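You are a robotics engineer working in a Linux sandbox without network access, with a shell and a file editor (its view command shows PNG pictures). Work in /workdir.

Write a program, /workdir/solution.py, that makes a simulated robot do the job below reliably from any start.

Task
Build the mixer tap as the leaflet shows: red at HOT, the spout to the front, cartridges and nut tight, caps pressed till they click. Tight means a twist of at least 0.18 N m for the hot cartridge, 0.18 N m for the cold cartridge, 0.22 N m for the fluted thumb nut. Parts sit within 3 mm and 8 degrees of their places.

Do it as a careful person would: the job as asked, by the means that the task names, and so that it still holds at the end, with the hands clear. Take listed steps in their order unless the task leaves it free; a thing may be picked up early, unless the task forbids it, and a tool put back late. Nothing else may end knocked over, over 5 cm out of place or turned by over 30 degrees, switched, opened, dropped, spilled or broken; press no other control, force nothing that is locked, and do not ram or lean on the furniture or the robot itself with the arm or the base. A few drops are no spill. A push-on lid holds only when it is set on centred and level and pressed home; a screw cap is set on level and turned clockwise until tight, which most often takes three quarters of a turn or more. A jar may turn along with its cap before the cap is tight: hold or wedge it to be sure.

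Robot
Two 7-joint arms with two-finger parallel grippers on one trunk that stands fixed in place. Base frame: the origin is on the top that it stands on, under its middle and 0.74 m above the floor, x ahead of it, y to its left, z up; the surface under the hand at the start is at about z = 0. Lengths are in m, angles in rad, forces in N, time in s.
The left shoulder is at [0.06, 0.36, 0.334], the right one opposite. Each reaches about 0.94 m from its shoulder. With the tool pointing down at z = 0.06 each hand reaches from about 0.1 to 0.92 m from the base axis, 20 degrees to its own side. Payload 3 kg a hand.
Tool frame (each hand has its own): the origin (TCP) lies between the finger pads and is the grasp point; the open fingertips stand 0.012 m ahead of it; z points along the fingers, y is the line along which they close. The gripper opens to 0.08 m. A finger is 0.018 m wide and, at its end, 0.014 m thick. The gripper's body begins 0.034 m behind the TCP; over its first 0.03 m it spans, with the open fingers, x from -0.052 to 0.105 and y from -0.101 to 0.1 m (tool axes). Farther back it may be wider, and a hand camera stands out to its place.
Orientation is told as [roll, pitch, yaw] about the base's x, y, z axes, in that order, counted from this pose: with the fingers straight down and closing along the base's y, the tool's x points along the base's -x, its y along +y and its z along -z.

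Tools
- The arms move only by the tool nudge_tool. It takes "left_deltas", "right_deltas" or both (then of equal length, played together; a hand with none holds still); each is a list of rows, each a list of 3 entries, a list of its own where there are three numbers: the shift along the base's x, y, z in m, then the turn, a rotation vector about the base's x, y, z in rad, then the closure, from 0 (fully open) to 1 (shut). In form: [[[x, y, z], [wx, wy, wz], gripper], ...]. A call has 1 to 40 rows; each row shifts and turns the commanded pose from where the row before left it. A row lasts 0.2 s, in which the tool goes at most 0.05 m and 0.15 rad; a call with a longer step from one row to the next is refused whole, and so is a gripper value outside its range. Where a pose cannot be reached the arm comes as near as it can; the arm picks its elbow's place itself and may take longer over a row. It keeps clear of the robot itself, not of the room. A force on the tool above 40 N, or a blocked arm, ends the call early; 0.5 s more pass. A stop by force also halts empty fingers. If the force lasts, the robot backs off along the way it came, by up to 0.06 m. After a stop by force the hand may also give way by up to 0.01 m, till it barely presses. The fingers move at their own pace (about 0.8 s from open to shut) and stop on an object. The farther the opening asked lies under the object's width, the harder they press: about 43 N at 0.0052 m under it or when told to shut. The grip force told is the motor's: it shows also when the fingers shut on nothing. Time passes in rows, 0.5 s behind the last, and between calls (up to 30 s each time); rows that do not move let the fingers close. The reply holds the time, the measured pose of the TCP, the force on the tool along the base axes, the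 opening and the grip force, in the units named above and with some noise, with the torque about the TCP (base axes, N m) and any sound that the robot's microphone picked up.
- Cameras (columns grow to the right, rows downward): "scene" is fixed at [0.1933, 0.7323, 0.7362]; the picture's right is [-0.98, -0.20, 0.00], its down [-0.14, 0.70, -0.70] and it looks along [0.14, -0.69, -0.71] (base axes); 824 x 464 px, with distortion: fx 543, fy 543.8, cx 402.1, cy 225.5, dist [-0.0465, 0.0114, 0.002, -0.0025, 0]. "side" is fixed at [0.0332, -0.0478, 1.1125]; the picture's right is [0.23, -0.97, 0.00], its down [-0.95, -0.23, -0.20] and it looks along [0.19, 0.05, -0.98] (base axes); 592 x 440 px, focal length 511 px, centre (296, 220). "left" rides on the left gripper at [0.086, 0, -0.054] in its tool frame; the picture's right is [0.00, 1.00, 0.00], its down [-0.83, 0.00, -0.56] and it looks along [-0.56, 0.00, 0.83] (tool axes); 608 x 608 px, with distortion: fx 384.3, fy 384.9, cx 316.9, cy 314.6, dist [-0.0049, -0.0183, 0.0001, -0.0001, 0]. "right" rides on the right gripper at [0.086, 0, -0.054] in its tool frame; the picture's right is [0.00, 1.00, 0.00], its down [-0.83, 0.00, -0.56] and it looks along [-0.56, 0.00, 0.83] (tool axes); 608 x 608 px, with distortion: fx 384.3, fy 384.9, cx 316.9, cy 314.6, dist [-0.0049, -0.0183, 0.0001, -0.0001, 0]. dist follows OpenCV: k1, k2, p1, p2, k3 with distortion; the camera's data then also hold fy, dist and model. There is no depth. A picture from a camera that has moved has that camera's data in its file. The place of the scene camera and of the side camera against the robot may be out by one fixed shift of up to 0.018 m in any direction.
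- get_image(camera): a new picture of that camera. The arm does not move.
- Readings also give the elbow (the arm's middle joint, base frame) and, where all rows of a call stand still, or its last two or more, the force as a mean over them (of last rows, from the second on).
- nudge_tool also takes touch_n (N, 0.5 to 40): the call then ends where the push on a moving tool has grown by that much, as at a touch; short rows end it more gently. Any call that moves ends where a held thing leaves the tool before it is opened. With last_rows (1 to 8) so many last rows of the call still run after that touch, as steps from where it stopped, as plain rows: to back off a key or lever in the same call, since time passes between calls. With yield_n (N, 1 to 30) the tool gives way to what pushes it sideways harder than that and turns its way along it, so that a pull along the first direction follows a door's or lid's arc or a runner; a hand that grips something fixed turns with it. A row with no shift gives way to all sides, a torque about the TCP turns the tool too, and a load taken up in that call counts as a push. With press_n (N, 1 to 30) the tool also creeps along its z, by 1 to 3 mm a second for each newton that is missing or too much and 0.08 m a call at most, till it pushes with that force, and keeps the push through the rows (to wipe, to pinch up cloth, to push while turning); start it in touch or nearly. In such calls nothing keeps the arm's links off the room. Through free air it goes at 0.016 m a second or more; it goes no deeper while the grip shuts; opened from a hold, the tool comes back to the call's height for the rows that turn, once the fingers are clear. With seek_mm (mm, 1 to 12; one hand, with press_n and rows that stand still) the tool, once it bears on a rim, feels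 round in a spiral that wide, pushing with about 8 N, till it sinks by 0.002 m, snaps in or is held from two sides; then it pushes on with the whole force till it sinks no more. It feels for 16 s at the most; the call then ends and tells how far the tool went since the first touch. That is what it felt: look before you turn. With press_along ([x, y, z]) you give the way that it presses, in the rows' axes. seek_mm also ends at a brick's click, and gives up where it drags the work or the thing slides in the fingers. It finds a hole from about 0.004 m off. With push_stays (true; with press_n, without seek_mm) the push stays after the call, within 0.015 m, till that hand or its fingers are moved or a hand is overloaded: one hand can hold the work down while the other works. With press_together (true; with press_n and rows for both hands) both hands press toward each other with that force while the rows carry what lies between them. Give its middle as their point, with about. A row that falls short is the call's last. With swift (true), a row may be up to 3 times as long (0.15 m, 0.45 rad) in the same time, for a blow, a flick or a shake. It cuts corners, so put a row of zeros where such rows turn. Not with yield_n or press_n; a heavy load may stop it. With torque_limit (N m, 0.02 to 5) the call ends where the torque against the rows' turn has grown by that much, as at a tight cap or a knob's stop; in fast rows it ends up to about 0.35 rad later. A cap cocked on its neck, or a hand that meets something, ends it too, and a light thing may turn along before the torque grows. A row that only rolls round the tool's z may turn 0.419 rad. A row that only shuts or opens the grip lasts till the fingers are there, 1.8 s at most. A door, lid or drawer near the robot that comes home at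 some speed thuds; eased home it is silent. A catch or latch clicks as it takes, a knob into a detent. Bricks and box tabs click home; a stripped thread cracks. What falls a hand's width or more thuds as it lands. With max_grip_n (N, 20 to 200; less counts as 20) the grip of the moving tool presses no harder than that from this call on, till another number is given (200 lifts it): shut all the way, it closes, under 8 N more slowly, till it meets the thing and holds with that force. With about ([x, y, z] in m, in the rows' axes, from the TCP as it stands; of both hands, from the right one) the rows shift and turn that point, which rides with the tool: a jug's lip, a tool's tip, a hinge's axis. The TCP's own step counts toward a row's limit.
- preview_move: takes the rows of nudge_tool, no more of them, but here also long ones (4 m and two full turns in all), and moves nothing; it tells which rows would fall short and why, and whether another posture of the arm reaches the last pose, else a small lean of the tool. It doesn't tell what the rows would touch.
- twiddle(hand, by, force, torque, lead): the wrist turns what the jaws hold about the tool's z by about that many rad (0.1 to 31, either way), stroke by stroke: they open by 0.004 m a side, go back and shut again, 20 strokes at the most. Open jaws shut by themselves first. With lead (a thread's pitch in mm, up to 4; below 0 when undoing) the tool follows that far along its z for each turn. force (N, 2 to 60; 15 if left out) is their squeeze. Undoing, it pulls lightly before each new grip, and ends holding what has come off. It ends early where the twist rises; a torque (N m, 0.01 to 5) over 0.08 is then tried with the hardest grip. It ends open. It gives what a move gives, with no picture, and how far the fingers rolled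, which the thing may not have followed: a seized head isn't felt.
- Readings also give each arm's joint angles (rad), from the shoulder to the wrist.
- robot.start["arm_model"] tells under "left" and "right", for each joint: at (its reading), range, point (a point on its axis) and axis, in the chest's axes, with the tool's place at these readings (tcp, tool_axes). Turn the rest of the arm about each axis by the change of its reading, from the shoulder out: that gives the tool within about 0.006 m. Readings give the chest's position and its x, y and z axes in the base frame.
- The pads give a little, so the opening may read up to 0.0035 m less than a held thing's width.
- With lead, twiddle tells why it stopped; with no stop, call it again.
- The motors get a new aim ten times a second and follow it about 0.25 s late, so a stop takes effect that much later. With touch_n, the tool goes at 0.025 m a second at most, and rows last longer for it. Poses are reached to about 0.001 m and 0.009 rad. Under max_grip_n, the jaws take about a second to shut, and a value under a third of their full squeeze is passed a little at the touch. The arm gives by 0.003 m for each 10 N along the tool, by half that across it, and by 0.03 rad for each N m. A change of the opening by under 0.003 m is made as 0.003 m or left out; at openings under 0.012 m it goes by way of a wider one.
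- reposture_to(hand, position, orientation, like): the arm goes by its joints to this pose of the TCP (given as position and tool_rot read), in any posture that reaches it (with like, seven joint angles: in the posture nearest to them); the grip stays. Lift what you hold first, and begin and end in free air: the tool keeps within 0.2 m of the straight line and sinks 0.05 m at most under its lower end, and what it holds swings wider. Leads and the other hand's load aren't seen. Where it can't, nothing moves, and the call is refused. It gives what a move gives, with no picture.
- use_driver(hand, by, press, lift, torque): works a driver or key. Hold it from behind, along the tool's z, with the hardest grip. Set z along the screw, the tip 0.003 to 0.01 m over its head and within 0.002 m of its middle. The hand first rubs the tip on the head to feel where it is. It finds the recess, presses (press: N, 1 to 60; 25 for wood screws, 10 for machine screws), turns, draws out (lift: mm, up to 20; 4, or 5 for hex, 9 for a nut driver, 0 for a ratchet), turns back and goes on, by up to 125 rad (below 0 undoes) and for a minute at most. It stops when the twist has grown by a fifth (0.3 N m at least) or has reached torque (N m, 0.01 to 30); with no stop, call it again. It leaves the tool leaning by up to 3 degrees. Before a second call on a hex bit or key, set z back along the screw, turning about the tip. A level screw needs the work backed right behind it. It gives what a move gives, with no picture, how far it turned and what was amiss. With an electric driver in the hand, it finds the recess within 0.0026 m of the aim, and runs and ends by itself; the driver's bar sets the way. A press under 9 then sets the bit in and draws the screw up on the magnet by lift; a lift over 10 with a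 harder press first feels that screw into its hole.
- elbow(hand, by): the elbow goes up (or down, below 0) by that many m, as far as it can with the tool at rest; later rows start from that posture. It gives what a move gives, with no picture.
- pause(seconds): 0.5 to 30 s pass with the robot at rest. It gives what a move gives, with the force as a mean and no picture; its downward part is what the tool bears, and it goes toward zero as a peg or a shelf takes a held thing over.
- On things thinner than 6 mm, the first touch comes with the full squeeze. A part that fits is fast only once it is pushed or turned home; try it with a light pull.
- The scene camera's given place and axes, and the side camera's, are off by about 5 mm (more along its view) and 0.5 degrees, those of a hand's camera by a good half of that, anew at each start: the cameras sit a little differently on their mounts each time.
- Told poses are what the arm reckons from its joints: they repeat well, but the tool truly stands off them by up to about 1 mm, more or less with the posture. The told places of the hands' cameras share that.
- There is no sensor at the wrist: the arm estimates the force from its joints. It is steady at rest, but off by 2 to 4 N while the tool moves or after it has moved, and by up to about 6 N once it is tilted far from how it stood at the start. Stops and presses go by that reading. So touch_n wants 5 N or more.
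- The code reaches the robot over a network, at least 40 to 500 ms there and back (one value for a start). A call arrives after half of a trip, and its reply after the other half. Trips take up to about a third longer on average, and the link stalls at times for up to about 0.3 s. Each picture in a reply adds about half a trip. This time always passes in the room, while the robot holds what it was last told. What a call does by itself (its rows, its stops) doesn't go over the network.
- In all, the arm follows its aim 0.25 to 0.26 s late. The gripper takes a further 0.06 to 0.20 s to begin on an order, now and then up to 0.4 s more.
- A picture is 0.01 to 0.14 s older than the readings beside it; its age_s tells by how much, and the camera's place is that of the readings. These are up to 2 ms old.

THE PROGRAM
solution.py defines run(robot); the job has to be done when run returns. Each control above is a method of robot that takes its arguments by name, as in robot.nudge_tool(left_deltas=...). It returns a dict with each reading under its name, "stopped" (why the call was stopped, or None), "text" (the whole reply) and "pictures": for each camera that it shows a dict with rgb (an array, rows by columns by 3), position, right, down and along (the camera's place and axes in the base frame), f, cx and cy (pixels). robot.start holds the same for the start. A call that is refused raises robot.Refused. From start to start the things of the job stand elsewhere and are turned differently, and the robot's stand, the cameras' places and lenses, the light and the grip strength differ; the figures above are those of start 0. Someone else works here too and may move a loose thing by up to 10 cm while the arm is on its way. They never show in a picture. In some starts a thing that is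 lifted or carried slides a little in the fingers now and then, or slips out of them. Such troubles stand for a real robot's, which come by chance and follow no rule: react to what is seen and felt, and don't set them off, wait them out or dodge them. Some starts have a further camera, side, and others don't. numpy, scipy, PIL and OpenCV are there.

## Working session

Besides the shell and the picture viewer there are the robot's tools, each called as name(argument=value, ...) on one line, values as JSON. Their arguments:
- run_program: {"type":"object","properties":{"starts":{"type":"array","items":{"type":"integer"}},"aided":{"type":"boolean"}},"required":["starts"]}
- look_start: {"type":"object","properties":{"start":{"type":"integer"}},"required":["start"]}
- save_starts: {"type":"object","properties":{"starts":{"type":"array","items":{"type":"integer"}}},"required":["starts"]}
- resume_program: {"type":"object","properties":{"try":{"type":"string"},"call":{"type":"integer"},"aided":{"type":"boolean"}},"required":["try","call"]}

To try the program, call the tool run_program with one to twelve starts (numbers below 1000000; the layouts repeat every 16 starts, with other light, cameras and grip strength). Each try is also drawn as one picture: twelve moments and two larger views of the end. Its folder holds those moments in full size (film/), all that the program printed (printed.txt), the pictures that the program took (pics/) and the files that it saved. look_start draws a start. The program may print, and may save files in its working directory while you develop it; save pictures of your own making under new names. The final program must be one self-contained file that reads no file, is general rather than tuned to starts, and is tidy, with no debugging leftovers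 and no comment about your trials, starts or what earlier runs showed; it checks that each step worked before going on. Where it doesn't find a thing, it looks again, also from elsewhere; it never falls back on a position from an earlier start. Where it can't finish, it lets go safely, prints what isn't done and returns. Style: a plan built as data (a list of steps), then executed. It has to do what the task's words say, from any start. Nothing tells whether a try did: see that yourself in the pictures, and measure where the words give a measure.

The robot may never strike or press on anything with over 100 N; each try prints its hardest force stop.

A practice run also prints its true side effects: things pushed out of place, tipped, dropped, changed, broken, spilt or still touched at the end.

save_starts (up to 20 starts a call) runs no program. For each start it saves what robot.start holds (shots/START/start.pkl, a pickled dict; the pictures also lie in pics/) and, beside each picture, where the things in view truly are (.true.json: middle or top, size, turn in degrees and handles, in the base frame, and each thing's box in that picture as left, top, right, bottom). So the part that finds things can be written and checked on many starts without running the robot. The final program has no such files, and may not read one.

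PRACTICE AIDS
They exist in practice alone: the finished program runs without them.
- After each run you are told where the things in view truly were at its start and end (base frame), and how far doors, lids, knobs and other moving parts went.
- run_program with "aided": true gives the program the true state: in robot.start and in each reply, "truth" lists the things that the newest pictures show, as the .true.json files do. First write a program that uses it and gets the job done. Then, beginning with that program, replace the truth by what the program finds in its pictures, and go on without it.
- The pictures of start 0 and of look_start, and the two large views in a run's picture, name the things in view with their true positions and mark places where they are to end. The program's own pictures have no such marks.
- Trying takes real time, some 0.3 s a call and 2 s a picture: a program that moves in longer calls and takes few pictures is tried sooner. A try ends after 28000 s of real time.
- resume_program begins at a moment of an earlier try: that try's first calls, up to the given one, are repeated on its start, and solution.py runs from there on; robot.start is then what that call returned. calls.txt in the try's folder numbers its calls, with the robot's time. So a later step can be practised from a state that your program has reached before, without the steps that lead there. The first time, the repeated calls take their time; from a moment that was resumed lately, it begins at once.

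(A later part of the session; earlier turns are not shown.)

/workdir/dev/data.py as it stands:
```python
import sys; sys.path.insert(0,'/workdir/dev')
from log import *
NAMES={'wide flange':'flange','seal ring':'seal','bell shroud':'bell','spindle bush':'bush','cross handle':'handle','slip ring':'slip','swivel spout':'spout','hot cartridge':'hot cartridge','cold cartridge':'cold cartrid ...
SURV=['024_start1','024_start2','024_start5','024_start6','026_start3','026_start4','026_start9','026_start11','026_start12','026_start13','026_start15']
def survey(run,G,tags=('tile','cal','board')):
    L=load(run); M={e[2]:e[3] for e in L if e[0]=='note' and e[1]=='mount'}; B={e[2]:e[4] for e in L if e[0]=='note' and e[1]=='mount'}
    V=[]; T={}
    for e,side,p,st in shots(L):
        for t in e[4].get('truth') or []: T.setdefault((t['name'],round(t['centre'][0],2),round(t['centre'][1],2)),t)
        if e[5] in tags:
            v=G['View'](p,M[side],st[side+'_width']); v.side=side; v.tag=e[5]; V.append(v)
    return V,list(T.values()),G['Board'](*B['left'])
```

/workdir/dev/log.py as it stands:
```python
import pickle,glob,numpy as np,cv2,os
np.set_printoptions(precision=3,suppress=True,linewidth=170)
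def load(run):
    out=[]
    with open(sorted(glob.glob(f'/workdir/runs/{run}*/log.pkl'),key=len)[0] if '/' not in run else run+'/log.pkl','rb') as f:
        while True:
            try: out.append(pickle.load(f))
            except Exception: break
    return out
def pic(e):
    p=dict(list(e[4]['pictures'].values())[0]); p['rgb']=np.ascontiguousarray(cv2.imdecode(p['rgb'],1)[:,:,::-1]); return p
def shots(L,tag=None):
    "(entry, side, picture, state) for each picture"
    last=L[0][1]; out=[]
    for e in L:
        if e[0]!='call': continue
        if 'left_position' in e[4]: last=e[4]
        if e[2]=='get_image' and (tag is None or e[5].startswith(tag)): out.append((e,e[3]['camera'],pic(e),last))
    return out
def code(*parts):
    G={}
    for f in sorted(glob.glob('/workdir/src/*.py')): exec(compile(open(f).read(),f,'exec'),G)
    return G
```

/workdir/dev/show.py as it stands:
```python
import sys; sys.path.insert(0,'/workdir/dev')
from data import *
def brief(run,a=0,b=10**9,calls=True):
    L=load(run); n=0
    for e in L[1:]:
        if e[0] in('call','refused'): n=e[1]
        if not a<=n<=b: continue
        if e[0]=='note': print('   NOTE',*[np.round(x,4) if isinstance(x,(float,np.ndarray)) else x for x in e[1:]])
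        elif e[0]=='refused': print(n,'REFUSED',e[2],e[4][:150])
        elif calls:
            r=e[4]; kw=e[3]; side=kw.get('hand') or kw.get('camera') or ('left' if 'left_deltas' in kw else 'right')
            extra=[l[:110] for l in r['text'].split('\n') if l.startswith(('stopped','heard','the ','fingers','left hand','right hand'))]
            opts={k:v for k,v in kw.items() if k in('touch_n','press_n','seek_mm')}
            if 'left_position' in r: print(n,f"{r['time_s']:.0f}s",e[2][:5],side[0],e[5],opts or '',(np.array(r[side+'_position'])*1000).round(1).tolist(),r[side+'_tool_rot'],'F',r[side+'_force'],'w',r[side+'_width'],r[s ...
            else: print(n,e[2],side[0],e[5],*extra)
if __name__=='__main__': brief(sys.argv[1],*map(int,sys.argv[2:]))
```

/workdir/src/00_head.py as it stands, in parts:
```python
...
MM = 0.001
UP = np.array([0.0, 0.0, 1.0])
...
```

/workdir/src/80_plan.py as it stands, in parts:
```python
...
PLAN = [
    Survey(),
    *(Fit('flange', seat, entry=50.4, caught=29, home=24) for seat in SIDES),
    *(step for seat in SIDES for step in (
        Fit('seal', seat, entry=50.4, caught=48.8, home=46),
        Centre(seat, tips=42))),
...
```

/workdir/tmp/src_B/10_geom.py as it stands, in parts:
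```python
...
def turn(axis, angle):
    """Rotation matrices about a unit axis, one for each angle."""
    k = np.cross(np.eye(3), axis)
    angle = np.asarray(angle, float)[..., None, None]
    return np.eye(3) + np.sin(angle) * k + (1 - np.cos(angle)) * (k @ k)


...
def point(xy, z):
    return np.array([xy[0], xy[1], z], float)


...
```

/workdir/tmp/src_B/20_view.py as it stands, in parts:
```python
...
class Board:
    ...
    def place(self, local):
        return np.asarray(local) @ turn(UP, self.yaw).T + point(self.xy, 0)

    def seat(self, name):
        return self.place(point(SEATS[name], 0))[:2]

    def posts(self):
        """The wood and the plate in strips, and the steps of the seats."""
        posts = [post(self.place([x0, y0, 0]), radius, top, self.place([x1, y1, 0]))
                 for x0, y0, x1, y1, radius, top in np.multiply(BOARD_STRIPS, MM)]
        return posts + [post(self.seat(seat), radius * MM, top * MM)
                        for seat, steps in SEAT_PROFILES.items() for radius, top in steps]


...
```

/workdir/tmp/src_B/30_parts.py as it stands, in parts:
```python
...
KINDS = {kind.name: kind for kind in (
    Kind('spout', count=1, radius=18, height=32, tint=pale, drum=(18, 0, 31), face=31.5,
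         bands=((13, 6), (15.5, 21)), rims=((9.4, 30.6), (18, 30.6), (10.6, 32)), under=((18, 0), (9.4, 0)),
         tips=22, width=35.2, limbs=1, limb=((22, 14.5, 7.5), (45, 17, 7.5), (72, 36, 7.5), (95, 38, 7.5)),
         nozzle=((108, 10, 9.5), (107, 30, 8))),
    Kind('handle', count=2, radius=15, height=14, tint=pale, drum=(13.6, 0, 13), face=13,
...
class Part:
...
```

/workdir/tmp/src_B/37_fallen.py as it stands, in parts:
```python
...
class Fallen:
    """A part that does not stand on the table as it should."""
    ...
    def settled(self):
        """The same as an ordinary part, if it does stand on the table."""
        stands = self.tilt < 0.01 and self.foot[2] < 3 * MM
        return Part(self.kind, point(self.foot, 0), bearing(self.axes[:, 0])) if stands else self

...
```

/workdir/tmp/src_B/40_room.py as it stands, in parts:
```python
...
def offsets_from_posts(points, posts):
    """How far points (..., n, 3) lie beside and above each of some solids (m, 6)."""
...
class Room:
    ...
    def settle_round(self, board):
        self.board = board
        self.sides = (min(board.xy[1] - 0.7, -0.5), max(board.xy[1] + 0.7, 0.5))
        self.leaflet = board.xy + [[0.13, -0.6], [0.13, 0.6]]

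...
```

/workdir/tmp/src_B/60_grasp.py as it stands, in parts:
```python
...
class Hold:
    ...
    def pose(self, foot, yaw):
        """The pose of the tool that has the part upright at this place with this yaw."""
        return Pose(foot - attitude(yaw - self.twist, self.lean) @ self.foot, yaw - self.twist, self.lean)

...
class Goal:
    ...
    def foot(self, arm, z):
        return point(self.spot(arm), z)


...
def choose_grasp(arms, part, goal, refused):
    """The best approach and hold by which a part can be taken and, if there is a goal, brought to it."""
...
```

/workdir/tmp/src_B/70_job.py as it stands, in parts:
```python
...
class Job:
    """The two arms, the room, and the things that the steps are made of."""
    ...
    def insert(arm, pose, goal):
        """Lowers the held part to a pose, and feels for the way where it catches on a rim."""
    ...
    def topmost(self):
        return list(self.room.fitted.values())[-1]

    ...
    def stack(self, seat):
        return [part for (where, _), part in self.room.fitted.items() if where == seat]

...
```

```bash
cd /workdir && sed -n 1,215p src/30_parts.py; grep -n "class Fallen" -A75 src/37_fallen.py; export OMP_NUM_THREADS=1; python dev/show.py 060_start122 418 432 | cut -c1-250
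```

```text
# ---------------------------------------------------------------- the parts

@dataclass(frozen=True, eq=False)
class Kind:
    """A kind of part. Lengths are in mm, heights count from its foot, and limbs run along its x."""
    name: str
    count: int
    radius: float
    height: float
    tint: Callable      # the colour in which it stands out
    drum: tuple         # radius, lower and upper end of its body in that colour
    face: float         # the height of its upper face
    bands: tuple        # pairs of radii: one on the face, one off it
    rims: tuple         # radius and height of its sharp round edges, as seen from above
    under: tuple        # the same from below; none where both ends are alike
    tips: float         # the height to which the fingertips come down on it
    width: float        # what the jaws read on it
    racked: float = 0   # the height of its foot where it comes on a rack
    brass: tuple = ()   # further drums, of brass
    hole: float = 0     # the radius of the hole through a thin ring
    socket: bool = False  # whether its underside has a dark blind hole
    limbs: int = 0      # how many stand out round it, evenly spaced
    limb: tuple = ()    # distance, height and radius along one of them
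    nozzle: tuple = ()  # the same for what hangs from its end
    flats: int = 0      # how many flats it has for the jaws
    squashed: float = 0  # what the jaws read on a soft ring with nothing inside it
    grip: float = 200   # the hardest that it may be gripped, in N
    steady: float = 0.5  # the tilt from which it settles upright when it is let go

    @property
    def middle(self):
        return UP * (self.drum[1] + self.drum[2]) / 2 * MM

    def limb_points(self, aside, lift):
        """Points along every limb, moved by these shares of its radius, and the way that each limb runs."""
        path = np.array(self.limb, float)
        along = np.linspace(path[0, 0], path[-1, 0], 24 // self.limbs)
        height, radius = (np.interp(along, path[:, 0], path[:, i]) for i in (1, 2))
        points = np.c_[along, aside * radius, height + lift * radius] * MM
        ways = np.gradient(points, axis=0)
        turns = turn(UP, np.arange(self.limbs) * 2 * np.pi / self.limbs)
        return [np.vstack(v @ turns.swapaxes(1, 2)) for v in (points, ways / norm(ways, axis=1)[:, None])]

    def footprint(self, yaw):
        """Points round the ground that it covers."""
        points = [np.zeros(3), self.radius * MM * circle(10)]
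        if self.limbs:
            points.append(self.limb_points(0, 0)[0][2::3] * [1.2, 1.2, 0])
        return np.vstack(points) @ turn(UP, yaw).T

    def balls(self):
        """The middles and radii of balls that make up its limbs."""
        found = MM * np.reshape([[x, 0, z, radius] for x, z, radius in self.nozzle], (-1, 4))
        if self.limbs:
            core, side = (self.limb_points(aside, 0)[0][1::2] for aside in (0, 1))
            found = np.vstack([found, np.c_[core, norm(side - core, axis=1)]])
        return found[:, :3], found[:, 3]

    @lru_cache(None)
    def hull(self, share=1.0):
        """Points all round its outside, or round this share of its thickness."""
        rims = [MM * (share * radius * circle(12) + end * UP)
                for radius, *ends in (self.drum, *self.brass) for end in ends]
        limbs = [at + share * radius * np.r_[np.eye(3), -np.eye(3)] for at, radius in zip(*self.balls())]
        return np.vstack(rims + limbs)


def cartridge(name, tint):
    return Kind(name, count=1, radius=14.5, height=56.5, tint=tint, drum=(12, 21, 30.2), face=30,
                bands=((8.5, 18),), rims=((4, 55.4), (12, 30.2)), under=((7, 0),), tips=14, width=24,
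                racked=6, brass=((13, 10, 21), (7, 0, 10), (4, 30, 56)), flats=6, steady=0.16)


def cap(name, tint):
    return Kind(name, count=1, radius=11, height=12, tint=tint, drum=(11, 0, 10), face=10,
                bands=((8, 14.5), (1, 14.5)), rims=((11, 10),), under=((11, 0), (4.2, 0)),
                tips=0, width=20.7, socket=True)


KINDS = {kind.name: kind for kind in (
    Kind('spout', count=1, radius=18, height=32, tint=pale, drum=(18, 0, 31), face=31.5,
         bands=((13, 6), (15.5, 21)), rims=((9.4, 30.6), (18, 30.6), (10.6, 32)), under=((18, 0), (9.4, 0)),
         tips=22, width=35.2, limbs=1, limb=((22, 14.5, 7.5), (45, 17, 7.5), (72, 36, 7.5), (95, 38, 7.5)),
         nozzle=((108, 10, 9.5), (107, 30, 8))),
    Kind('handle', count=2, radius=15, height=14, tint=pale, drum=(13.6, 0, 13), face=13,
         bands=((10.5, 5.5),), rims=((8, 13), (13.6, 12), (12, 14)), under=(),
         tips=0, width=27.6, limbs=4, limb=((16.5, 7, 3.7), (20.5, 7, 3.7), (23.5, 7, 5), (26, 7, 5))),
    cartridge('hot cartridge', red),
    cartridge('cold cartridge', blue),
    Kind('flange', count=2, radius=26, height=10, tint=pale, drum=(25.5, 0, 9.5), face=9.5,
         bands=((18, 13), (22, 27.5)), rims=((15.6, 9.7), (24.6, 9.2)), under=((15.6, 0), (26, 0)),
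         tips=0, width=50.3),
    Kind('slip ring', count=2, radius=17, height=5, tint=pale, drum=(17, 0, 5), face=5,
         bands=((12.5, 6), (14.5, 20)), rims=((9.4, 4.4), (17, 4.8)), under=(),
         tips=0, width=32.5, racked=24, hole=9.4),
    Kind('seal', count=2, radius=15.2, height=5.5, tint=dark, drum=(14.8, 2, 3.5), face=4,
         bands=((13.3, 5.5), (13.3, 18.5)), rims=((15.2, 2.5), (11.6, 3.6)), under=(),
         tips=0.5, width=28.6, racked=24, hole=11.6, squashed=13.5, grip=20),
    Kind('bell', count=2, radius=20.5, height=43, tint=pale, drum=(20, 0, 41), face=42,
         bands=((7.5, 2), (14.5, 22)), rims=((4.8, 43), (19.2, 40), (16, 43)), under=((20.5, 0), (18, 0)),
         tips=29, width=39.5),
    Kind('bush', count=2, radius=7.5, height=12.5, tint=pale, drum=(7.5, 0, 12.5), face=12,
         bands=((6, 2), (6, 10.5)), rims=((4.4, 12), (7.5, 12)), under=(),
         tips=0, width=14.1),
    cap('red cap', red),
    cap('blue cap', blue),
    Kind('nut', count=1, radius=17, height=20.5, tint=pale, drum=(16.5, 0, 16), face=15,
         bands=((11, 20), (2, 20)), rims=((16.5, 13.5), (12.8, 17.5)), under=((17, 0), (4.5, 0)),
         tips=5, width=33))}


@dataclass(eq=False)
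class Part:
    kind: Kind
    foot: np.ndarray
    yaw: float = 0.0
    score: float = 0.0

    def posts(self):
        kind, z = self.kind, self.foot[2]
        if kind.flats:
            return [post(self.foot, kind.radius * MM, z + kind.face * MM),
                    post(self.foot, 4.5 * MM, z + kind.height * MM)]
        posts = [post(self.foot, kind.radius * MM, z + kind.height * MM)]
        for i in range(kind.limbs):
            way = MM * heading(self.yaw + i * 2 * np.pi / kind.limbs)
            for (start, _, _), (end, height, radius) in zip(kind.limb, kind.limb[1:]):
                end += 15 * (end > 90)
                posts.append(post(self.foot[:2] + start * way, radius * MM, z + (height + radius) * MM,
                                  self.foot[:2] + end * way))
        return posts


@dataclass(eq=False)
class Rack:
    xy: np.ndarray
    yaw: float

    def posts(self):
        along, across = heading(self.yaw), heading(self.yaw + np.pi / 2)
        strips = [self.xy + aside * across for aside in (-0.016, 0, 0.016)]
        posts = [post(middle - 0.068 * along, 0.009, RACK_TOP, middle + 0.068 * along) for middle in strips]
        return posts + [post(self.xy + end * along, 0.0125, 0.024) for end in (-0.054, 0.054)]

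    def holds(self, xy):
        return min(norm(self.xy + place * heading(self.yaw) - xy[:2]) for place in (-0.054, 0, 0.054)) < 0.012


# ---------------------------------------------------------------- finding things

def steepness(view, points):
    """The weight of a view at these points: the more, the more steeply it looks down on them."""
    rays = points - view.origin.astype(points.dtype)
    return (rays[..., 2] ** 2 / np.sum(rays ** 2, -1)) ** 3


def contrast(kind, on, off):
    """How well points on a part stand out from points off it, from -1 to 1."""
    return np.clip((on - off) / (0.3 if kind.tint is red else 0.15), -1, 1)


def face_map(views, area, kind, foot):
    """For each place in the area, how much it looks like this kind's face."""
    z, (rows, columns) = foot + kind.face * MM, area.xy.shape[:2]
    margin = int(np.max(kind.bands) * MM / area.step) + 1
    ways = heading(np.arange(16) * np.pi / 8 + 0.1) * MM / area.step
    total = weight = np.zeros((rows, columns), np.float32)
    for view in views:
        tones, seen = area.lay_out(view, z)
        values = np.pad(kind.tint(tones), margin)

        def ring(radius):
            return [values[i:i + rows, j:j + columns] for i, j in np.rint(margin + ways * radius).astype(int)]

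        score = np.min([sum(contrast(kind, *pair) for pair in zip(ring(on), ring(off))) for on, off in kind.bands], 0)
        share = cv2.erode(seen.astype(np.uint8), np.ones((2 * margin - 3,) * 2)) * steepness(view, area.points(z))
        total, weight = total + share * score / len(ways), weight + share
    return total / (weight + 0.01)


def limb_fit(views, kind, foot):
    """The turn at which limbs show best round a face, and how well they show."""
    yaws = np.arange(0, 2 * np.pi / kind.limbs, 0.02)
    turns = turn(UP, yaws).swapaxes(1, 2)
    middle, left, right = (kind.limb_points(aside, lift)[0] @ turns + foot
                           for aside, lift in ((0, 0.5), (2, 0), (-2, 0)))
    total, weight = 0, 0
    for view in views:
        on, *off = (kind.tint(sample(view.tones, view.project(points))) for points in (middle, left, right))
        share = (view.sees(left) & view.sees(right)) * steepness(view, middle)
        total, weight = total + np.sum(share * contrast(kind, on, np.maximum(*off)), 1), weight + share.sum(1)
    scores = total / (weight + 0.5)
    near_best = np.clip(scores - 0.8 * scores.max(), 0, None)
    return np.angle(near_best @ np.exp(1j * kind.limbs * yaws)) / kind.limbs, scores.max()


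def spindle_shows(views, kind, foot):
    """How well a brass spindle shows over the middle of a coloured face."""
    tip = foot + UP * (kind.height - 2) * MM
    collar = foot + (8.5 * circle(8) + kind.face * UP) * MM
    scores = [np.median(contrast(kind, *(kind.tint(sample(view.tones, view.project(p))) for p in (collar, tip))))
              + np.clip(brown(sample(view.tones, view.project(tip))) / 0.1, -1, 0)
              for view in views if view.sees(tip)]
    return np.median(scores) if scores else 0.0


def candidates(views, area, kind, foot, allowed=True):
    """Places in the area that look like an upright part of this kind with its foot at that height."""
    scores = face_map(views, area, kind, foot)
    parts = []
    for score, xy in area.peaks(scores * allowed, 0.02, 40):
        if score > 0.55:
            part = Part(kind, point(xy, foot), score=score)
            if kind.limbs:
                part.yaw, shown = limb_fit(views, kind, part.foot)
4:class Fallen:
5-    """A part that does not stand on the table as it should."""
6-    kind: Kind
7-    foot: np.ndarray
8-    axes: np.ndarray
9-    score: float = 0.0
10-
11-    @property
12-    def middle(self):
13-        return self.foot + self.axes @ self.kind.middle
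14-
15-    @property
16-    def tilt(self):
17-        return np.arccos(np.clip(self.axes[2, 2], -1, 1))
18-
19-    def settled(self):
20-        """The same as an ordinary part, if it does stand on the table."""
21-        stands = self.tilt < 0.01 and self.foot[2] < 3 * MM
22-        return Part(self.kind, point(self.foot, 0), bearing(self.axes[:, 0])) if stands else self
23-
24-    def moved(self, shift, rotation):
25-        return replace(self, foot=shift + rotation @ self.foot, axes=rotation @ self.axes)
26-
27-    def on_edge(self):
28-        """A flat round part as it stands when it is let go nearly on its edge; None for any other."""
29-        kind = self.kind
30-        if kind.limbs or kind.height > kind.radius or abs(self.tilt - np.pi / 2) > 0.19:
31-            return None
32-        axes = turn(UP, bearing(self.axes[:, 2])) @ turn([0, 1, 0], np.pi / 2)
33-        return Fallen(kind, point(self.middle, kind.drum[0] * MM) - axes @ kind.middle, axes)
34-
35-    def nozzle(self):
36-        """The nozzle of a spout, as a part of its own."""
37-        distance, height, radius = self.kind.nozzle[0]
38-        foot = self.foot + distance * MM * self.axes[:, 0]
39-        return Fallen(replace(self.kind, drum=(radius, 0, 2 * height)), foot, self.axes)
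40-
41-    def posts(self):
42-        kind = self.kind
43-        balls, radii = kind.balls()
44-        posts = [post(at, radius, at[2] + radius) for at, radius in zip(self.foot + balls @ self.axes.T, radii)]
45-        for radius, low, high in np.multiply((kind.drum, *kind.brass), MM):
46-            ends = self.foot + np.outer([low, high], self.axes[:, 2])
47-            flat = radius * np.sin(self.tilt)
48-            top, inward = ends[:, 2].max() + flat, min(flat, (high - low) / 2) * self.axes[:, 2]
49-            if kind.hole and self.on_edge():
50-                thin = kind.height / 2 * MM
51-                aside = (radius - thin) * np.cross(UP, self.axes[:, 2])
52-                posts.append(post(self.middle - aside, thin, top, self.middle + aside))
53-            else:
54-                posts.append(post(ends[0] + inward, radius, top, ends[1] - inward))
55-        return posts
56-
57-
58-def drum_outline(drum, feet, axes, origin):
59-    """For many poses of a drum, points round its outline as seen from the origin, and the outward way at each.
60-
61-    A radius below 0 stands for a hole.
62-    """
63-    radius, low, high = np.multiply(drum, MM, dtype=np.float32)
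64-    axis = axes[:, None, :, 2]
65-    middle = feet[:, None] + axis * (low + high) / 2
66-    sight = unit(middle - origin)
67-    side = unit(np.cross(axis, sight) + 1e-6)
68-    up, deep = np.cross(sight, side), np.cross(axis, side)
69-    facing = dot(axis, sight)
70-    angles = np.r_[(np.arange(12) + 0.5) * np.pi / 6, 0, 0, np.pi, np.pi]
71-    cosine, sine = heading(angles).T[:, :, None].astype(np.float32)
72-    ends = np.r_[np.sign(sine[:12, 0]), -0.5, 0.5, -0.5, 0.5][:, None].astype(np.float32) * np.sign(dot(axis, up))
73-    points = middle + radius * (cosine * side + sine * np.sign(facing) * deep) + ends * axis * (high - low) / 2
74-    return points, unit((abs(facing) + 0.01) * cosine * side + sine * up)
75-
76-
77-def limb_outline(kind, feet, axes, origin):
78-    """The same for the limbs of a part."""
79-    core, along = kind.limb_points(0, 0)
418 885s nudge l press blue cap  [370.0, -107.4, 159.3] [0.0, 0.003, -1.576] F [-2.2, 1.7, -1.9] w 0.0 32.8
   NOTE step set the slip ring on the middle seat
   NOTE plan slip ring left {'at': array([0.35 , 0.206, 0.036]), 'yaw': np.float64(-1.2566370614359172), 'lean': 0} 0.054 0.2523 False
419 891s nudge l press blue cap  [369.9, -107.4, 159.2] [0.0, 0.003, -1.576] F [-2.1, 1.8, -1.9] w 0.0537 0.0
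420 893s repos l press blue cap  [349.8, 206.2, 159.8] [0.002, 0.0, -1.257] F [-1.4, 0.5, -0.5] w 0.0537 0.0
421 preview_move l press blue cap
422 897s nudge l press blue cap {'touch_n': 8} [349.7, 205.6, 91.0] [0.002, 0.0, -1.257] F [-0.5, 2.1, 0.5] w 0.0537 0.0
423 get_image l pre slip ring
   NOTE pre slip ring [0.349 0.206 0.024] 1.885 [0.347 0.207 0.024] 1.885 0.5998 0.96
424 898s nudge l pre slip ring  [348.1, 206.8, 65.7] [0.002, 0.0, -1.257] F [-1.7, 0.9, -0.4] w 0.0537 0.0
425 900s nudge l pre slip ring {'touch_n': 6} [347.6, 207.0, 35.9] [0.002, 0.0, -1.257] F [-0.7, 0.7, -0.5] w 0.0537 0.0
426 902s nudge l pre slip ring  [347.6, 207.0, 36.0] [0.002, 0.0, -1.257] F [-0.7, 0.7, -0.5] w 0.0326 41.8
427 preview_move l carry slip ring
428 907s nudge l carry slip ring  [307.4, 31.9, 112.7] [-0.004, 0.002, -1.86] F [-1.0, 1.7, -0.6] w 0.0 32.7 heard: thud stopped in row 17 (left hand): the held thing left the tool; the commanded pose is now the measured one
   NOTE trouble set the slip ring on the middle seat the slip ring slipped out of the left hand
   NOTE step set the slip ring on the middle seat
429 908s nudge l carry slip ring  [307.0, 32.4, 160.4] [-0.002, 0.0, -1.859] F [-1.4, 1.2, -0.1] w 0.0 31.9
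430 910s repos l tile  [295.1, 48.1, 249.4] [-0.002, 0.354, -0.923] F [0.4, 1.4, 1.6] w 0.0 32.5
431 get_image l tile
432 914s repos l tile  [270.2, -13.1, 243.7] [0.002, 0.199, 0.876] F [0.2, 1.4, 0.4] w 0.0 32.9
```

```bash
cd /workdir && nproc && grep -n "class Board" -A42 src/*.py | cut -d- -f3- | head -60; grep -n "class Pose" -A32 src/10_geom.py | cut -d- -f2-; grep -n "def attitude" -A6 src/10_geom.py; grep -n "def strain" -A14 src/*.py | cut -d- -f3-; cat dev/cases.py | head -40
```

```text
2
src/20_view.py:159:class Board:
    xy: np.ndarray
    yaw: float

    def place(self, local):
        return np.asarray(local) @ turn(UP, self.yaw).T + point(self.xy, 0)

    def seat(self, name):
        return self.place(point(SEATS[name], 0))[:2]

    def posts(self):
        """The wood and the plate in strips, and the steps of the seats."""
        posts = [post(self.place([x0, y0, 0]), radius, top, self.place([x1, y1, 0]))
                 for x0, y0, x1, y1, radius, top in np.multiply(BOARD_STRIPS, MM)]
        return posts + [post(self.seat(seat), radius * MM, top * MM)
                        for seat, steps in SEAT_PROFILES.items() for radius, top in steps]


def spot_board(view, near):
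    """The board by its red and its blue label, or None."""
    area = Area(near, 0.45, 1.5 * MM)
    tones, _ = area.lay_out(view, LABEL_AT[2])
    redder_than_wood = red(tones) - np.clip(golden(tones), 0, None)
    reds, blues = (cv2.blur(np.clip(tint, 0, None), (7, 7)) for tint in (redder_than_wood, blue(tones)))
    along = LABEL_AT[1] + np.linspace(-0.75, 0.75, 9)[:, None] * LABEL_HALF[1]
    best, board = 0.06, None
    for _, hot in area.peaks(cv2.blur(reds, (17, 17)), 0.03, 10):
        for _, cold in area.peaks(cv2.blur(blues, (17, 17)), 0.03, 6):
            if abs(norm(hot - cold) - 2 * LABEL_AT[1]) < 0.025:
                way, middle = (hot - cold) / norm(hot - cold), (hot + cold) / 2
                score = min(np.sort(area.value_at(reds, middle + along * way))[2] / 2,
                            np.sort(area.value_at(blues, middle - along * way))[2])
                if score > best:
                    yaw = bearing(way) - np.pi / 2
                    best, board = score, Board(middle - LABEL_AT[0] * heading(yaw), yaw)
    return board


def label_outline(side):
    """Points along the edges of a label, and the outward direction at each."""
    points, outward = [], []
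    for across, count in ((0, 14), (1, 6)):
        for sign in (-1, 1):
59:class Pose:
    at: np.ndarray
    yaw: float
    lean: float = 0.0

    @property
    def axes(self):
        return attitude(self.yaw, self.lean)

    def moved(self, shift):
        return replace(self, at=self.at + shift)

    def level(self, z):
        return replace(self, at=point(self.at, z))


def difference(at, axes, goal):
    """The shift and the turn that lead from a place and axes to a pose."""
    return goal.at - at, Rotation.from_matrix(goal.axes @ axes.T).as_rotvec()


def angle_about(axis, u, v):
    return np.arctan2(np.cross(u, v) @ axis, np.sum(u * v, -1) - (u @ axis) * (v @ axis))


def angles_for_dot(axis, u, v, wanted):
    """The two turns of u about the axis after which u.v has the wanted value."""
    middle = angle_about(axis, u, v)
    size = norm(np.cross(u, axis), axis=-1) * norm(np.cross(v, axis), axis=-1)
    cosine = (wanted - (u @ axis) * (v @ axis)) / (size + 1e-12)
    offset = np.arccos(np.where(abs(cosine) <= 1, cosine, np.nan))
    return middle - offset, middle + offset

53:def attitude(yaw, lean=0.0):
54-    """The tool's axes. A lean tips the hand's body away from its camera, with the jaws level."""
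55-    return turn(UP, yaw) @ turn([0, 1, 0], lean) @ FINGERS_DOWN
56-
57-
58-@dataclass(frozen=True)
59-class Pose:
src/10_geom.py:145:    def strain(self, joints):
        """How awkward postures are: twisted out of the arm's plane, or near the joints' ends."""
        margin = np.minimum(joints - self.low, self.high - joints)
        near_end = np.clip(1 - margin / JOINT_MARGINS, 0, None) ** 2
        twist = abs(joints[..., 2]) + 0.5 * abs(joints[..., 4])
        return twist + 3 * near_end.sum(-1) + 3 * np.clip(0.6 - joints[..., 3], 0, None)

    def links(self, joints):
        """Centres of balls of LINK_RADIUS that enclose the arm from the shoulder to the hand."""
        _, _, p, a = self.forward(joints)
        p, a = np.moveaxis(p, -2, 0), np.moveaxis(a * self.backward[:, None], -2, 0)
        balls = [p[1] + side * a[1] for side in (-0.06, 0, 0.06)]
        balls += [p[1] + share * (p[2] - p[1]) for share in (0.3, 0.6, 0.85)]
        balls += [p[3] + side * a[3] for side in (-0.055, 0, 0.055)]
        balls += [p[5] + back * a[4] for back in (0.3, 0.22)]
"Fall cases with the room as it was known."
import sys; sys.path.insert(0,'/workdir/dev')
from falls import *
from data import NAMES
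def cases(run):
    L=load(run); first={}
    for e in L:
        if e[0]=='note' and e[1]=='plan': break
        if e[0]=='call':
            for t in e[4].get('truth') or []: first.setdefault((t['name'],round(t['centre'][0],2),round(t['centre'][1],2)),t)
    T=list(first.values()); racks=[]
    for c in T:
        if 'cartridge' in c['name']:
            s=min((t for t in T if t['name']=='seal ring'),key=lambda t:np.linalg.norm(np.subtract(t['centre'],c['centre'])))
            d=np.subtract(s['centre'],c['centre']); racks.append((np.array(c['centre'][:2]),np.arctan2(d[1],d[0])))
    model=L[0][1]['arm_model']; out=[]
    from data import survey
    G=code(); V,_,B=survey(run,G); V=V[:20]; room=G['Room']((-1,1),None); room.settle_round(B); room.leaflet=room.leaflet+[0.1,0]; room.shoulders=[np.array(model[s]['point'][1])+L[0][1]['chest position'] for s in('left','right')]
    room.take_stock([v for v in V if v.tag=='tile'],G['Area']([0.33,B.xy[1]],(0.36,0.66),1.5e-3),{k:k.count for k in G['KINDS'].values()})
    known={p.kind.name:(p.foot,p.yaw) for p in room.parts if p.kind.name in('nut','blue cap','spout')}
    leaflet=G['find_leaflet']([v for v in V if v.tag=='tile'],B); print(run,list(known))
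    for f in falls(run):
        f['racks']=racks; f['shoulders']=[np.array(model[s]['point'][1])+L[0][1]['chest position'] for s in('left','right')]
        f['others']=list({(t['name'],tuple(np.round(t['centre'],2))):t for s,e,w in f['wide'] for t in e[4]['truth'] if t['name'] in NAMES and not(f['truth'] and t['name']==f['truth']['name'] and np.linalg.norm(np.subtract(t['centre'],f['truth']['centre']))<0.004)}.values())
        f['leaflet']=leaflet
        if f['kind'] in known: known.pop(f['kind'])
        f['known']=dict(known)
        if f['kind']=='nut':
            ground=G['Ground'](room_of(G,f),f['foot'],0.22); p=G['locate']([v.veiled([s for t in room_of(G,f).parts for s in t.posts()],0) for v in views(G,f,'wide')],G['KINDS']['nut'],ground)[0]; known['nut']=(p.middle*[1,1,0],0)
        out.append(f)
    return out
class Blob:
    def __init__(s,p,kind=None): s.p=p; s.kind=kind
    def posts(s): return s.p
def room_of(G,f):
    r=G['Room']((-1,1),None); r.settle_round(G['Board'](*f['B']['left'])); r.leaflet=f['leaflet']; r.shoulders=f['shoulders']
    r.racks=[G['Rack'](*k) for k in f['racks']]
    for t in f['others']:
        if 'spout' in t['name']:
            if 'spout' not in f['known']: r.parts.append(Blob([G['post'](t['centre'],0.07,0.001)]))
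```

```bash
cd /workdir && cat > dev/reachmap.py <<'EOF'
import sys,time; sys.path.insert(0,'/workdir/dev')
from log import *
from multiprocessing import Pool
G=code(); G['note']=G['tag']=lambda *a:None; globals().update(G)
class F:
    class Refused(Exception): pass
def job_at(run,done):
    L=load(run); r=F(); r.start=L[0][1]; job=Job(r); room=job.room
    m=[e for e in L if e[0]=='note' and e[1]=='mount'][0]
    room.settle_round(Board(*m[4])); room.leaflet=room.board.xy+[[0.22,-0.15],[0.22,0.15]]
    for a in job.arms: a.board=room.board
    for s in PLAN[1:done]:
        if isinstance(s,Fit): room.fitted[s.seat,s.home]=Part(KINDS[s.part],point(room.board.seat(s.seat),s.home*MM),room.board.yaw+s.yaw)
        if isinstance(s,(Tighten,Press)): job.topmost().foot[2]=s.home*MM
    return job
def part_at(job,kind,x,y):
    room=job.room; foot=room.board.place([x*MM,y*MM,0]); posts=np.array(room.posts())
    aside,_=offsets_from_posts(foot[None],posts); aside=aside[0]
    low=posts[:,5]<0.03; tube=(posts[:,4]<0.008)&(posts[:,5]>0.06)
    z=posts[low&(aside<0),5].max(initial=0)
    if np.any((aside<kind.radius*MM-1e-4)&(posts[:,5]>z+1e-4)&~tube): return None
    foot[2]=z
    return Fallen(kind,foot,turn(UP,0.3)).settled()
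def cell(a):
    x,y=a; part=part_at(JOB,KIND,x,y)
    if part is None: return ' '
    JOB.room.parts=[part]
    way,hold=choose_grasp(JOB.arms,part,None,[])
    if way: return 'n' if way.pose.lean<0 else 'o' if way.pose.lean==0 else 'l'
    if 'choose_drag' in G and choose_drag(JOB.arms,part,[])[0]: return 'd'
    return '#'
if __name__=='__main__':
  run=sys.argv[1]
  for done in map(int,sys.argv[2].split(',')):
    JOB=job_at(run,done); KIND=KINDS[PLAN[done].part]; t0=time.time()
    xs=[-140,-120,-100,-88,-78,-68,-58,-48,-40,0,40,48,54,64,74,84,94,110]; ys=list(range(180,-181,-20))
    with Pool(2) as P: out=P.map(cell,[(x,y) for x in xs for y in ys],4)
    print(PLAN[done],JOB.room.board.xy.round(2),f'{time.time()-t0:.0f}s',out.count('#'))
    for i,x in enumerate(xs):
        row=out[i*len(ys):(i+1)*len(ys)]
        if set(row)-set('ol '): print(f'{x:5d}',*row)
EOF
OMP_NUM_THREADS=1 timeout 560 python dev/reachmap.py 060_start122 5,14,21,23,25,27
```

```text
set the seal on the cold seat [ 0.37 -0.03] 186s 1
   48 o     o   o   o   #   o   o   o   o  
   54 o     o   o   o   n   o   o   o   o  
```

```bash
cd /workdir && sed -i 's/xs=\[.*ys=list(range(180,-181,-20))/xs=[-125,-100,-85,-75,-67,-58,-42,48,64,73,82]; ys=[140,105,78,50,25,0,-30,-78]/' dev/reachmap.py && OMP_NUM_THREADS=1 timeout 575 python -u dev/reachmap.py 060_start122 23,25,21,27,14,17
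```

```text
set the slip ring on the middle seat [ 0.37 -0.03] 187s 3
   48   #   # n   n #
   64       n        
set the slip ring on the middle seat [ 0.37 -0.03] 233s 11
 -100 o o   l l   # o
  -85 o o   l   #   l
  -75 o l   l #   # #
  -67 o l   #   #   #
   48   #   # n   n #
   64       n        
```

```bash
cd /workdir && export OMP_NUM_THREADS=1; python dev/show.py 060_start122 351 361 | cut -c1-220;  python dev/show.py 060_start115 356 365 | cut -c1-220; python dev/show.py 060_start115 204 208 | cut -c1-220; python - <<'EOF'
import sys; sys.path.insert(0,'dev')
from log import *
for r in sorted(glob.glob('runs/060*')):
    L=[e for e in load(r) if e[0]=='call']
    for a,b,c in zip(L,L[1:],L[2:]):
        if b[3].get('press_n')==2:
            s='left' if 'left_deltas' in b[3] else 'right'
            print(r[-3:],b[1],s[0],b[5][6:],*[f"z{x[4][s+'_position'][2]*1e3:.1f} F{x[4][s+'_force'][2]:.0f}" for x in (a,b,c)], b[4][s+'_joint angles'])
EOF
```

```text
351 preview_move l done handle
352 774s nudge l press handle  [370.2, -108.1, 123.4] [-0.002, 0.001, -1.573] F [-1.0, 1.9, -0.7] w 0.0129 0.0
353 777s nudge l press handle {'touch_n': 6} [369.4, -108.3, 111.4] [-0.002, 0.001, -1.573] F [-1.9, -0.3, 0.6] w 0.0129 0.3 stopped in row 11 (left hand): the force on the tool changed by as much as was asked; the comma
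354 780s nudge l press handle {'press_n': 10} [369.7, -108.6, 111.0] [0.002, -0.002, -1.573] F [-3.2, 1.3, 10.6] w 0.0133 0.3
   NOTE press handle 0.085 [] 10
355 782s nudge l press handle {'press_n': 17} [370.2, -109.5, 107.7] [0.002, -0.002, -1.573] F [-3.1, 0.7, 15.7] w 0.0129 0.1
   NOTE press handle 0.0817 [] 17
356 784s nudge l press handle {'press_n': 24} [370.3, -109.6, 103.2] [0.0, -0.002, -1.573] F [-5.0, 3.9, 24.0] w 0.0133 0.4
   NOTE press handle 0.0772 [] 24
357 786s nudge l press handle {'press_n': 2} [369.3, -107.4, 103.4] [0.0, 0.002, -1.573] F [-1.0, -0.1, 0.2] w 0.0129 0.0
358 787s nudge l press handle  [369.1, -107.1, 103.5] [-0.002, 0.002, -1.573] F [-1.4, -1.1, -0.6] w 0.0129 0.1 stopped in row 1 (left hand): the force on the tool passed its limit at 40 N (the readings are from after th
359 788s nudge l press handle  [369.0, -108.0, 158.2] [-0.002, 0.002, -1.573] F [-3.1, 1.6, -1.2] w 0.0129 0.0
360 789s nudge l press handle  [369.9, -108.9, 159.9] [-0.002, 0.002, -1.573] F [-2.3, 1.7, -1.4] w 0.0129 0.0
   NOTE step set the red cap on the hot seat
   NOTE plan red cap left {'at': array([0.41 , 0.228, 0.014]), 'yaw': np.float64(-0.2617993877991494), 'lean': 0} 0.042 0.0079 False
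361 792s nudge l press handle  [369.8, -108.9, 159.7] [-0.002, 0.002, -1.573] F [-2.2, 1.7, -1.4] w 0.0422 0.1
356 810s nudge r press handle  [368.3, -8.7, 123.7] [-0.002, 0.004, -2.363] F [-1.7, 0.5, 0.8] w 0.0133 0.0
357 813s nudge r press handle {'touch_n': 6} [368.7, -8.3, 111.8] [0.0, 0.004, -2.363] F [0.4, 0.9, 2.4] w 0.0133 0.1 stopped in row 11 (right hand): the force on the tool changed by as much as was asked; the commanded p
358 816s nudge r press handle {'press_n': 10} [369.0, -7.8, 111.5] [0.0, 0.007, -2.363] F [0.4, -0.2, 9.0] w 0.0133 0.1
   NOTE press handle 0.0855 [] 10
359 818s nudge r press handle {'press_n': 17} [369.0, -7.8, 111.4] [0.0, 0.007, -2.363] F [-1.4, -2.6, 16.7] w 0.0133 0.0
   NOTE press handle 0.0854 [] 17
360 821s nudge r press handle {'press_n': 24} [369.7, -7.7, 107.4] [0.0, 0.007, -2.363] F [-3.8, -5.4, 22.1] w 0.0133 0.1
   NOTE press handle 0.0814 [] 24
361 822s nudge r press handle {'press_n': 30} [369.5, -7.8, 103.1] [0.0, 0.005, -2.361] F [-1.1, 0.3, 0.5] w 0.0133 0.0 stopped in row 5 (right hand): the force on the tool passed its limit at 40 N (the readings are from
   NOTE press handle 0.0771 [] 30
362 824s nudge r press handle {'press_n': 2} [369.9, -7.7, 103.0] [0.0, 0.007, -2.363] F [1.1, -0.3, 3.3] w 0.0133 0.0
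363 825s nudge r press handle  [369.9, -7.6, 105.3] [0.0, 0.007, -2.363] F [-1.5, -0.2, 0.0] w 0.0133 0.0
364 826s nudge r press handle  [369.7, -8.3, 157.9] [0.0, 0.009, -2.363] F [-2.6, -0.2, -2.2] w 0.0133 0.0
365 827s nudge r press handle  [368.7, -8.0, 159.8] [0.0, 0.007, -2.361] F [-1.3, 1.1, 0.0] w 0.0133 0.0
   NOTE step set the red cap on the hot seat
   NOTE plan red cap left {'at': array([0.534, 0.289, 0.014]), 'yaw': np.float64(-5.759586531581287), 'lean': 0} 0.042 0.0084 False
204 454s nudge r carry cold cartridge  [368.9, -8.9, 83.9] [0.0, 0.354, 0.693] F [0.8, 0.8, 0.5] w 0.0241 45.2
205 456s nudge r insert cold cartridge {'touch_n': 6} [369.6, -8.9, 74.6] [-0.003, 0.351, 0.693] F [-1.0, 1.1, -1.0] w 0.0241 45.0 stopped in row 7 (right hand): the force on the tool passed its limit at 40 N (the readin
206 457s nudge r insert cold cartridge {'touch_n': 9} [369.3, -8.9, 73.4] [-0.004, 0.349, 0.693] F [0.9, -1.9, 0.8] w 0.0241 44.8
   NOTE in cold cartridge 0.0459 0.045
207 459s nudge r insert cold cartridge  [369.4, -9.0, 73.4] [-0.004, 0.349, 0.693] F [-0.1, 1.4, -1.0] w 0.0371 0.1
208 460s nudge r insert cold cartridge  [368.2, -8.5, 112.8] [-0.004, 0.349, 0.693] F [1.1, -0.5, -0.6] w 0.0371 0.1
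112 343 l handle z103.1 F24 z103.4 F2 z106.3 F2 [0.689, 0.148, 0.094, 2.602, -0.04, 0.391, 1.602]
112 399 l handle z103.2 F25 z103.5 F1 z105.8 F1 [0.981, 0.401, 0.007, 2.182, -0.012, 0.559, -0.578]
112 427 l red cap z115.6 F18 z115.9 F2 z118.7 F1 [0.171, 0.138, 0.588, 2.601, -0.19, 0.433, 1.716]
112 456 l blue cap z115.9 F22 z116.2 F1 z118.9 F1 [0.956, 0.374, 0.03, 2.187, -0.019, 0.579, -0.572]
113 331 l handle z104.0 F20 z104.1 F1 z106.2 F2 [0.721, -0.079, -0.035, 2.929, 0.002, 0.291, -2.459]
113 360 l handle z103.5 F24 z103.7 F1 z106.8 F-0 [0.747, 0.175, 0.195, 2.566, -0.089, 0.403, 0.236]
113 388 l red cap z115.9 F18 z116.0 F0 z118.6 F0 [0.698, -0.127, -0.012, 2.93, -0.007, 0.339, -2.45]
113 416 l blue cap z116.0 F16 z116.1 F3 z118.3 F1 [0.906, 0.136, 0.049, 2.567, -0.009, 0.436, 0.175]
114 400 r handle z102.9 F23 z103.0 F3 z105.0 F1 [0.883, 0.298, 0.037, 2.361, -0.021, 0.482, 0.937]
114 432 r handle z103.1 F24 z103.4 F0 z106.1 F0 [0.703, 0.066, -0.017, 2.731, 0.005, 0.346, -2.461]
114 460 r red cap z115.6 F17 z115.7 F4 z117.9 F0 [0.927, 0.269, -0.002, 2.36, 0.002, 0.513, 0.916]
114 491 r blue cap z115.7 F19 z115.8 F2 z117.7 F-0 [0.595, 0.026, 0.089, 2.731, -0.002, 0.386, -2.461]
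115 330 l handle z103.5 F24 z103.4 F3 z105.3 F-1 [0.6, 0.017, 0.002, 2.805, 0.0, 0.319, 0.6]
115 362 r handle z103.1 F0 z103.0 F3 z105.3 F0 [0.824, 0.211, 0.023, 2.508, -0.014, 0.415, -3.061]
115 391 l red cap z115.9 F16 z115.8 F4 z117.9 F-1 [0.581, -0.03, 0.021, 2.806, 0.009, 0.367, 0.588]
115 421 l blue cap z115.6 F30 z115.8 F1 z118.1 F-2 [0.805, 0.202, 0.065, 2.466, -0.028, 0.473, -1.47]
118 355 l handle z102.9 F25 z103.0 F2 z104.8 F-1 [1.031, 0.483, -0.003, 2.044, -0.005, 0.614, 1.035]
118 384 l handle z102.7 F25 z102.9 F3 z104.6 F0 [1.131, 0.859, 0.009, 1.367, -0.007, 0.918, 1.145]
118 414 l red cap z115.1 F30 z115.3 F3 z116.3 F0 [1.009, 0.459, 0.019, 2.04, -0.019, 0.641, 1.047]
118 417 l red cap z115.5 F1 z115.4 F2 z117.2 F-1 [1.007, 0.457, 0.021, 2.044, -0.021, 0.637, 1.049]
118 447 l blue cap z115.2 F25 z115.4 F3 z117.3 F0 [1.122, 0.836, 0.019, 1.372, -0.017, 0.932, 1.15]
122 328 l handle z103.1 F26 z103.2 F1 z105.0 F-1 [0.689, 0.152, 0.094, 2.601, -0.042, 0.391, 1.606]
122 357 l handle z103.2 F24 z103.4 F0 z103.5 F-1 [0.962, 0.401, 0.023, 2.182, -0.017, 0.56, -0.574]
122 386 l red cap z115.7 F24 z115.9 F1 z118.9 F-1 [0.929, 0.115, -0.134, 2.601, 0.038, 0.428, 1.538]
122 415 l blue cap z115.5 F24 z115.8 F2 z117.7 F-1 [0.942, 0.375, 0.044, 2.182, -0.033, 0.586, -0.565]
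```

```bash
cd /workdir && cat > tmp/prof.py <<'EOF'
import sys; sys.path.insert(0,'dev')
import reachmap as R, cProfile, pstats
R.JOB=R.job_at('060_start122',25); R.KIND=R.KINDS['slip ring']
cProfile.run('print([R.cell(a) for a in [(-125,140),(-67,78),(-67,50),(82,0)]])','tmp/p.out')
pstats.Stats('tmp/p.out').sort_stats('cumtime').print_stats(14)
EOF
top -bn1 | head -12; OMP_NUM_THREADS=1 python tmp/prof.py | cut -c1-150 | grep -v '^$'
```

```text
top - 21:42:19 up 14:18,  0 users,  load average: 1.30, 1.72, 1.46
Tasks: 80 total, 1 running, 79 sleep, 0 d-sleep, 0 stopped, 0 zombie
%Cpu(s):  0.0 us,  2.4 sy,  0.0 ni, 92.9 id,  2.4 wa,  0.0 hi,  0.0 si,  2.4 st 
MiB Mem :   3984.7 total,   3487.7 free,    354.1 used,    386.8 buff/cache     
MiB Swap:      0.0 total,      0.0 free,      0.0 used.   3630.6 avail Mem 

  PID USER      PR  NI    VIRT    RES    SHR S  %CPU  %MEM     TIME+ COMMAND
 9356 root      20   0       0      0      0 I   5.0   0.0   0:22.62 kdamond.0
    1 root      10 -10   66212  14276  10192 S   0.0   0.3   4:08.17 process_a+
    2 root      20   0       0      0      0 S   0.0   0.0   0:00.01 kthreadd
    3 root      20   0       0      0      0 S   0.0   0.0   0:00.00 pool_work+
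    4 root       0 -20       0      0      0 I   0.0   0.0   0:00.00 kworker/R+
['o', '#', ' ', 'o']
Sun Jan  3 21:42:25 2027    tmp/p.out
         3454019 function calls in 5.765 seconds
   Ordered by: cumulative time
   List reduced from 172 to 14 due to restriction <14>
   ncalls  tottime  percall  cumtime  percall filename:lineno(function)
        1    0.000    0.000    5.768    5.768 {built-in method builtins.exec}
        1    0.000    0.000    5.767    5.767 <string>:1(<module>)
        4    0.000    0.000    5.767    1.442 /workdir/dev/reachmap.py:24(cell)
        3    0.003    0.001    5.759    1.920 /workdir/src/60_grasp.py:222(choose_grasp)
      277    0.008    0.000    5.688    0.021 /workdir/src/60_grasp.py:142(approach)
      605    0.156    0.000    4.313    0.007 /workdir/src/40_room.py:108(gap)
      955    0.895    0.001    2.974    0.003 /workdir/src/40_room.py:47(gap_to_posts)
      959    2.010    0.002    2.059    0.002 /workdir/src/40_room.py:38(offsets_from_posts)
    28980    0.280    0.000    1.443    0.000 /workdir/src/10_geom.py:3(turn)
      759    0.013    0.000    1.193    0.002 /workdir/src/40_room.py:82(posts)
      759    0.028    0.000    0.954    0.001 /workdir/src/20_view.py:169(posts)
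    17461    0.046    0.000    0.895    0.000 /workdir/src/20_view.py:163(place)
```

```bash
cd /workdir && export OMP_NUM_THREADS=1 OPENBLAS_NUM_THREADS=1 MALLOC_MMAP_THRESHOLD_=1000000000 MALLOC_TRIM_THRESHOLD_=1000000000; timeout 1500 python -u dev/reachmap.py 060_start122 27,21,17,14,12,9 > tmp/map1.txt 2>&1; cat tmp/map1.txt
```

```text
Still running in the background as job /tmp/bash_jobs.1000/4a9b9f79cbf5 (pid 10671).
```

```bash
cd /workdir && cat tmp/map1.txt
```

```text
set the nut on the middle seat [ 0.37 -0.03] 332s 7
 -100 o o   l l   # o
  -85 o o   l   #   l
  -75 o l   l #   # l
  -67 o l   #   #   #
   48   l   l n   n l
set the blue cap on the cold seat [ 0.37 -0.03] 473s 1
  -42   l l # n l l l
   48   n n n n n n n
set the handle on the cold seat [ 0.37 -0.03] 156s 1
  -67 o   #   o   o l
   48   n   n n   o n
set the bush on the cold seat [ 0.37 -0.03] 229s 14
  -58 o # # # # # # #
   48   n n l o l o n
   64 o # # # # # # #
```

```bash
cd /workdir && kill -- -$(cat /tmp/bash_jobs.1000/4a9b9f79cbf5/pid) 2>/dev/null; tail -n +17 tmp/map1.txt; cat > tmp/q42.py <<'EOF'
import sys; sys.path.insert(0,'dev')
from reachmap import *
def cell(a):
    done,x,y,sw=a; job=job_at('060_start122',done); kind=KINDS[PLAN[done].part]
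    for p in job.stack('middle'): p.yaw+=np.radians(sw)
    part=part_at(job,kind,x,y)
    if part is None: return a,' '
    job.room.parts=[part]; way=None
    if sw: way,hold=choose_grasp(job.arms,part,None,[])
    if not way:
        part=Fallen(kind,part.foot,turn(UP,0.3)); job.room.parts=[part]
        way,hold=choose_grasp(job.arms,part,None,[])
    return a,kind.name,way and (type(part).__name__,way.arm.side,round(way.pose.yaw,2),way.pose.lean,((way.pose.at-part.foot)*1e3).round(1).tolist(),round(way.cost,1))
A=[(25,*p,0) for p in [(-100,-30),(-85,0),(-75,25),(-75,-30),(-75,-78),(-67,50),(-67,0),(-67,-78),(-67,81)]]+[(27,*p,0) for p in [(-100,-30),(-85,0),(-75,25),(-67,50),(-67,-78)]]+[(14,-58,78,0),(14,64,0,0),(17,-67,50,0)]
A+=[(25,*p,-45 if p[1]<0 else 45) for p in [(-100,-30),(-85,0),(-75,25),(-75,-78),(-67,50),(-67,0)]]
with Pool(2) as P:
    for r in P.imap(cell,A): print(*r,flush=True)
EOF
OMP_NUM_THREADS=1 timeout 560 python tmp/q42.py | sed 's/np.float64//g'
```

```text
set the bell on the cold seat [ 0.37 -0.03] 5s 0
(25, -100, -30, 0) slip ring None
(25, -85, 0, 0) slip ring None
(25, -75, 25, 0) slip ring None
(25, -75, -30, 0) slip ring None
(25, -75, -78, 0) slip ring None
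(25, -67, 50, 0) slip ring None
(25, -67, 0, 0) slip ring None
(25, -67, -78, 0) slip ring None
(25, -67, 81, 0) slip ring None
(27, -100, -30, 0) nut ('Fallen', 'left', (4.19), (0.65), [-3.5, -6.0, 19.7], (1.8))
(27, -85, 0, 0) nut None
(27, -75, 25, 0) nut None
(27, -67, 50, 0) nut None
(27, -67, -78, 0) nut None
(14, -58, 78, 0) bush ('Fallen', 'left', (0.0), (-0.2), [-6.5, 0.0, 15.6], (1.3))
(14, 64, 0, 0) bush ('Fallen', 'left', (3.14), (0.0), [4.5, 0.0, 13.8], (0.3))
(17, -67, 50, 0) handle ('Fallen', 'left', (0.0), (-0.2), [-8.0, 0.0, 15.6], (1.3))
(25, -100, -30, -45) slip ring ('Part', 'left', (0.3), 0, [0.0, 0.0, 13.8], (0.1))
(25, -85, 0, 45) slip ring ('Part', 'right', (-3.37), 0.65, [-0.1, 0.0, 16.8], (1.0))
(25, -75, 25, 45) slip ring ('Part', 'right', (-3.37), 0.65, [-0.1, 0.0, 16.8], (1.5))
(25, -75, -78, -45) slip ring ('Part', 'left', (-3.1), 0.65, [-0.1, -0.0, 16.8], (0.8))
(25, -67, 50, 45) slip ring ('Part', 'right', (-3.37), 0.92, [-4.0, 0.9, 16.2], (1.9))
(25, -67, 0, 45) slip ring ('Part', 'right', (-3.37), 0.92, [-4.0, 0.9, 16.2], (5.2))
```

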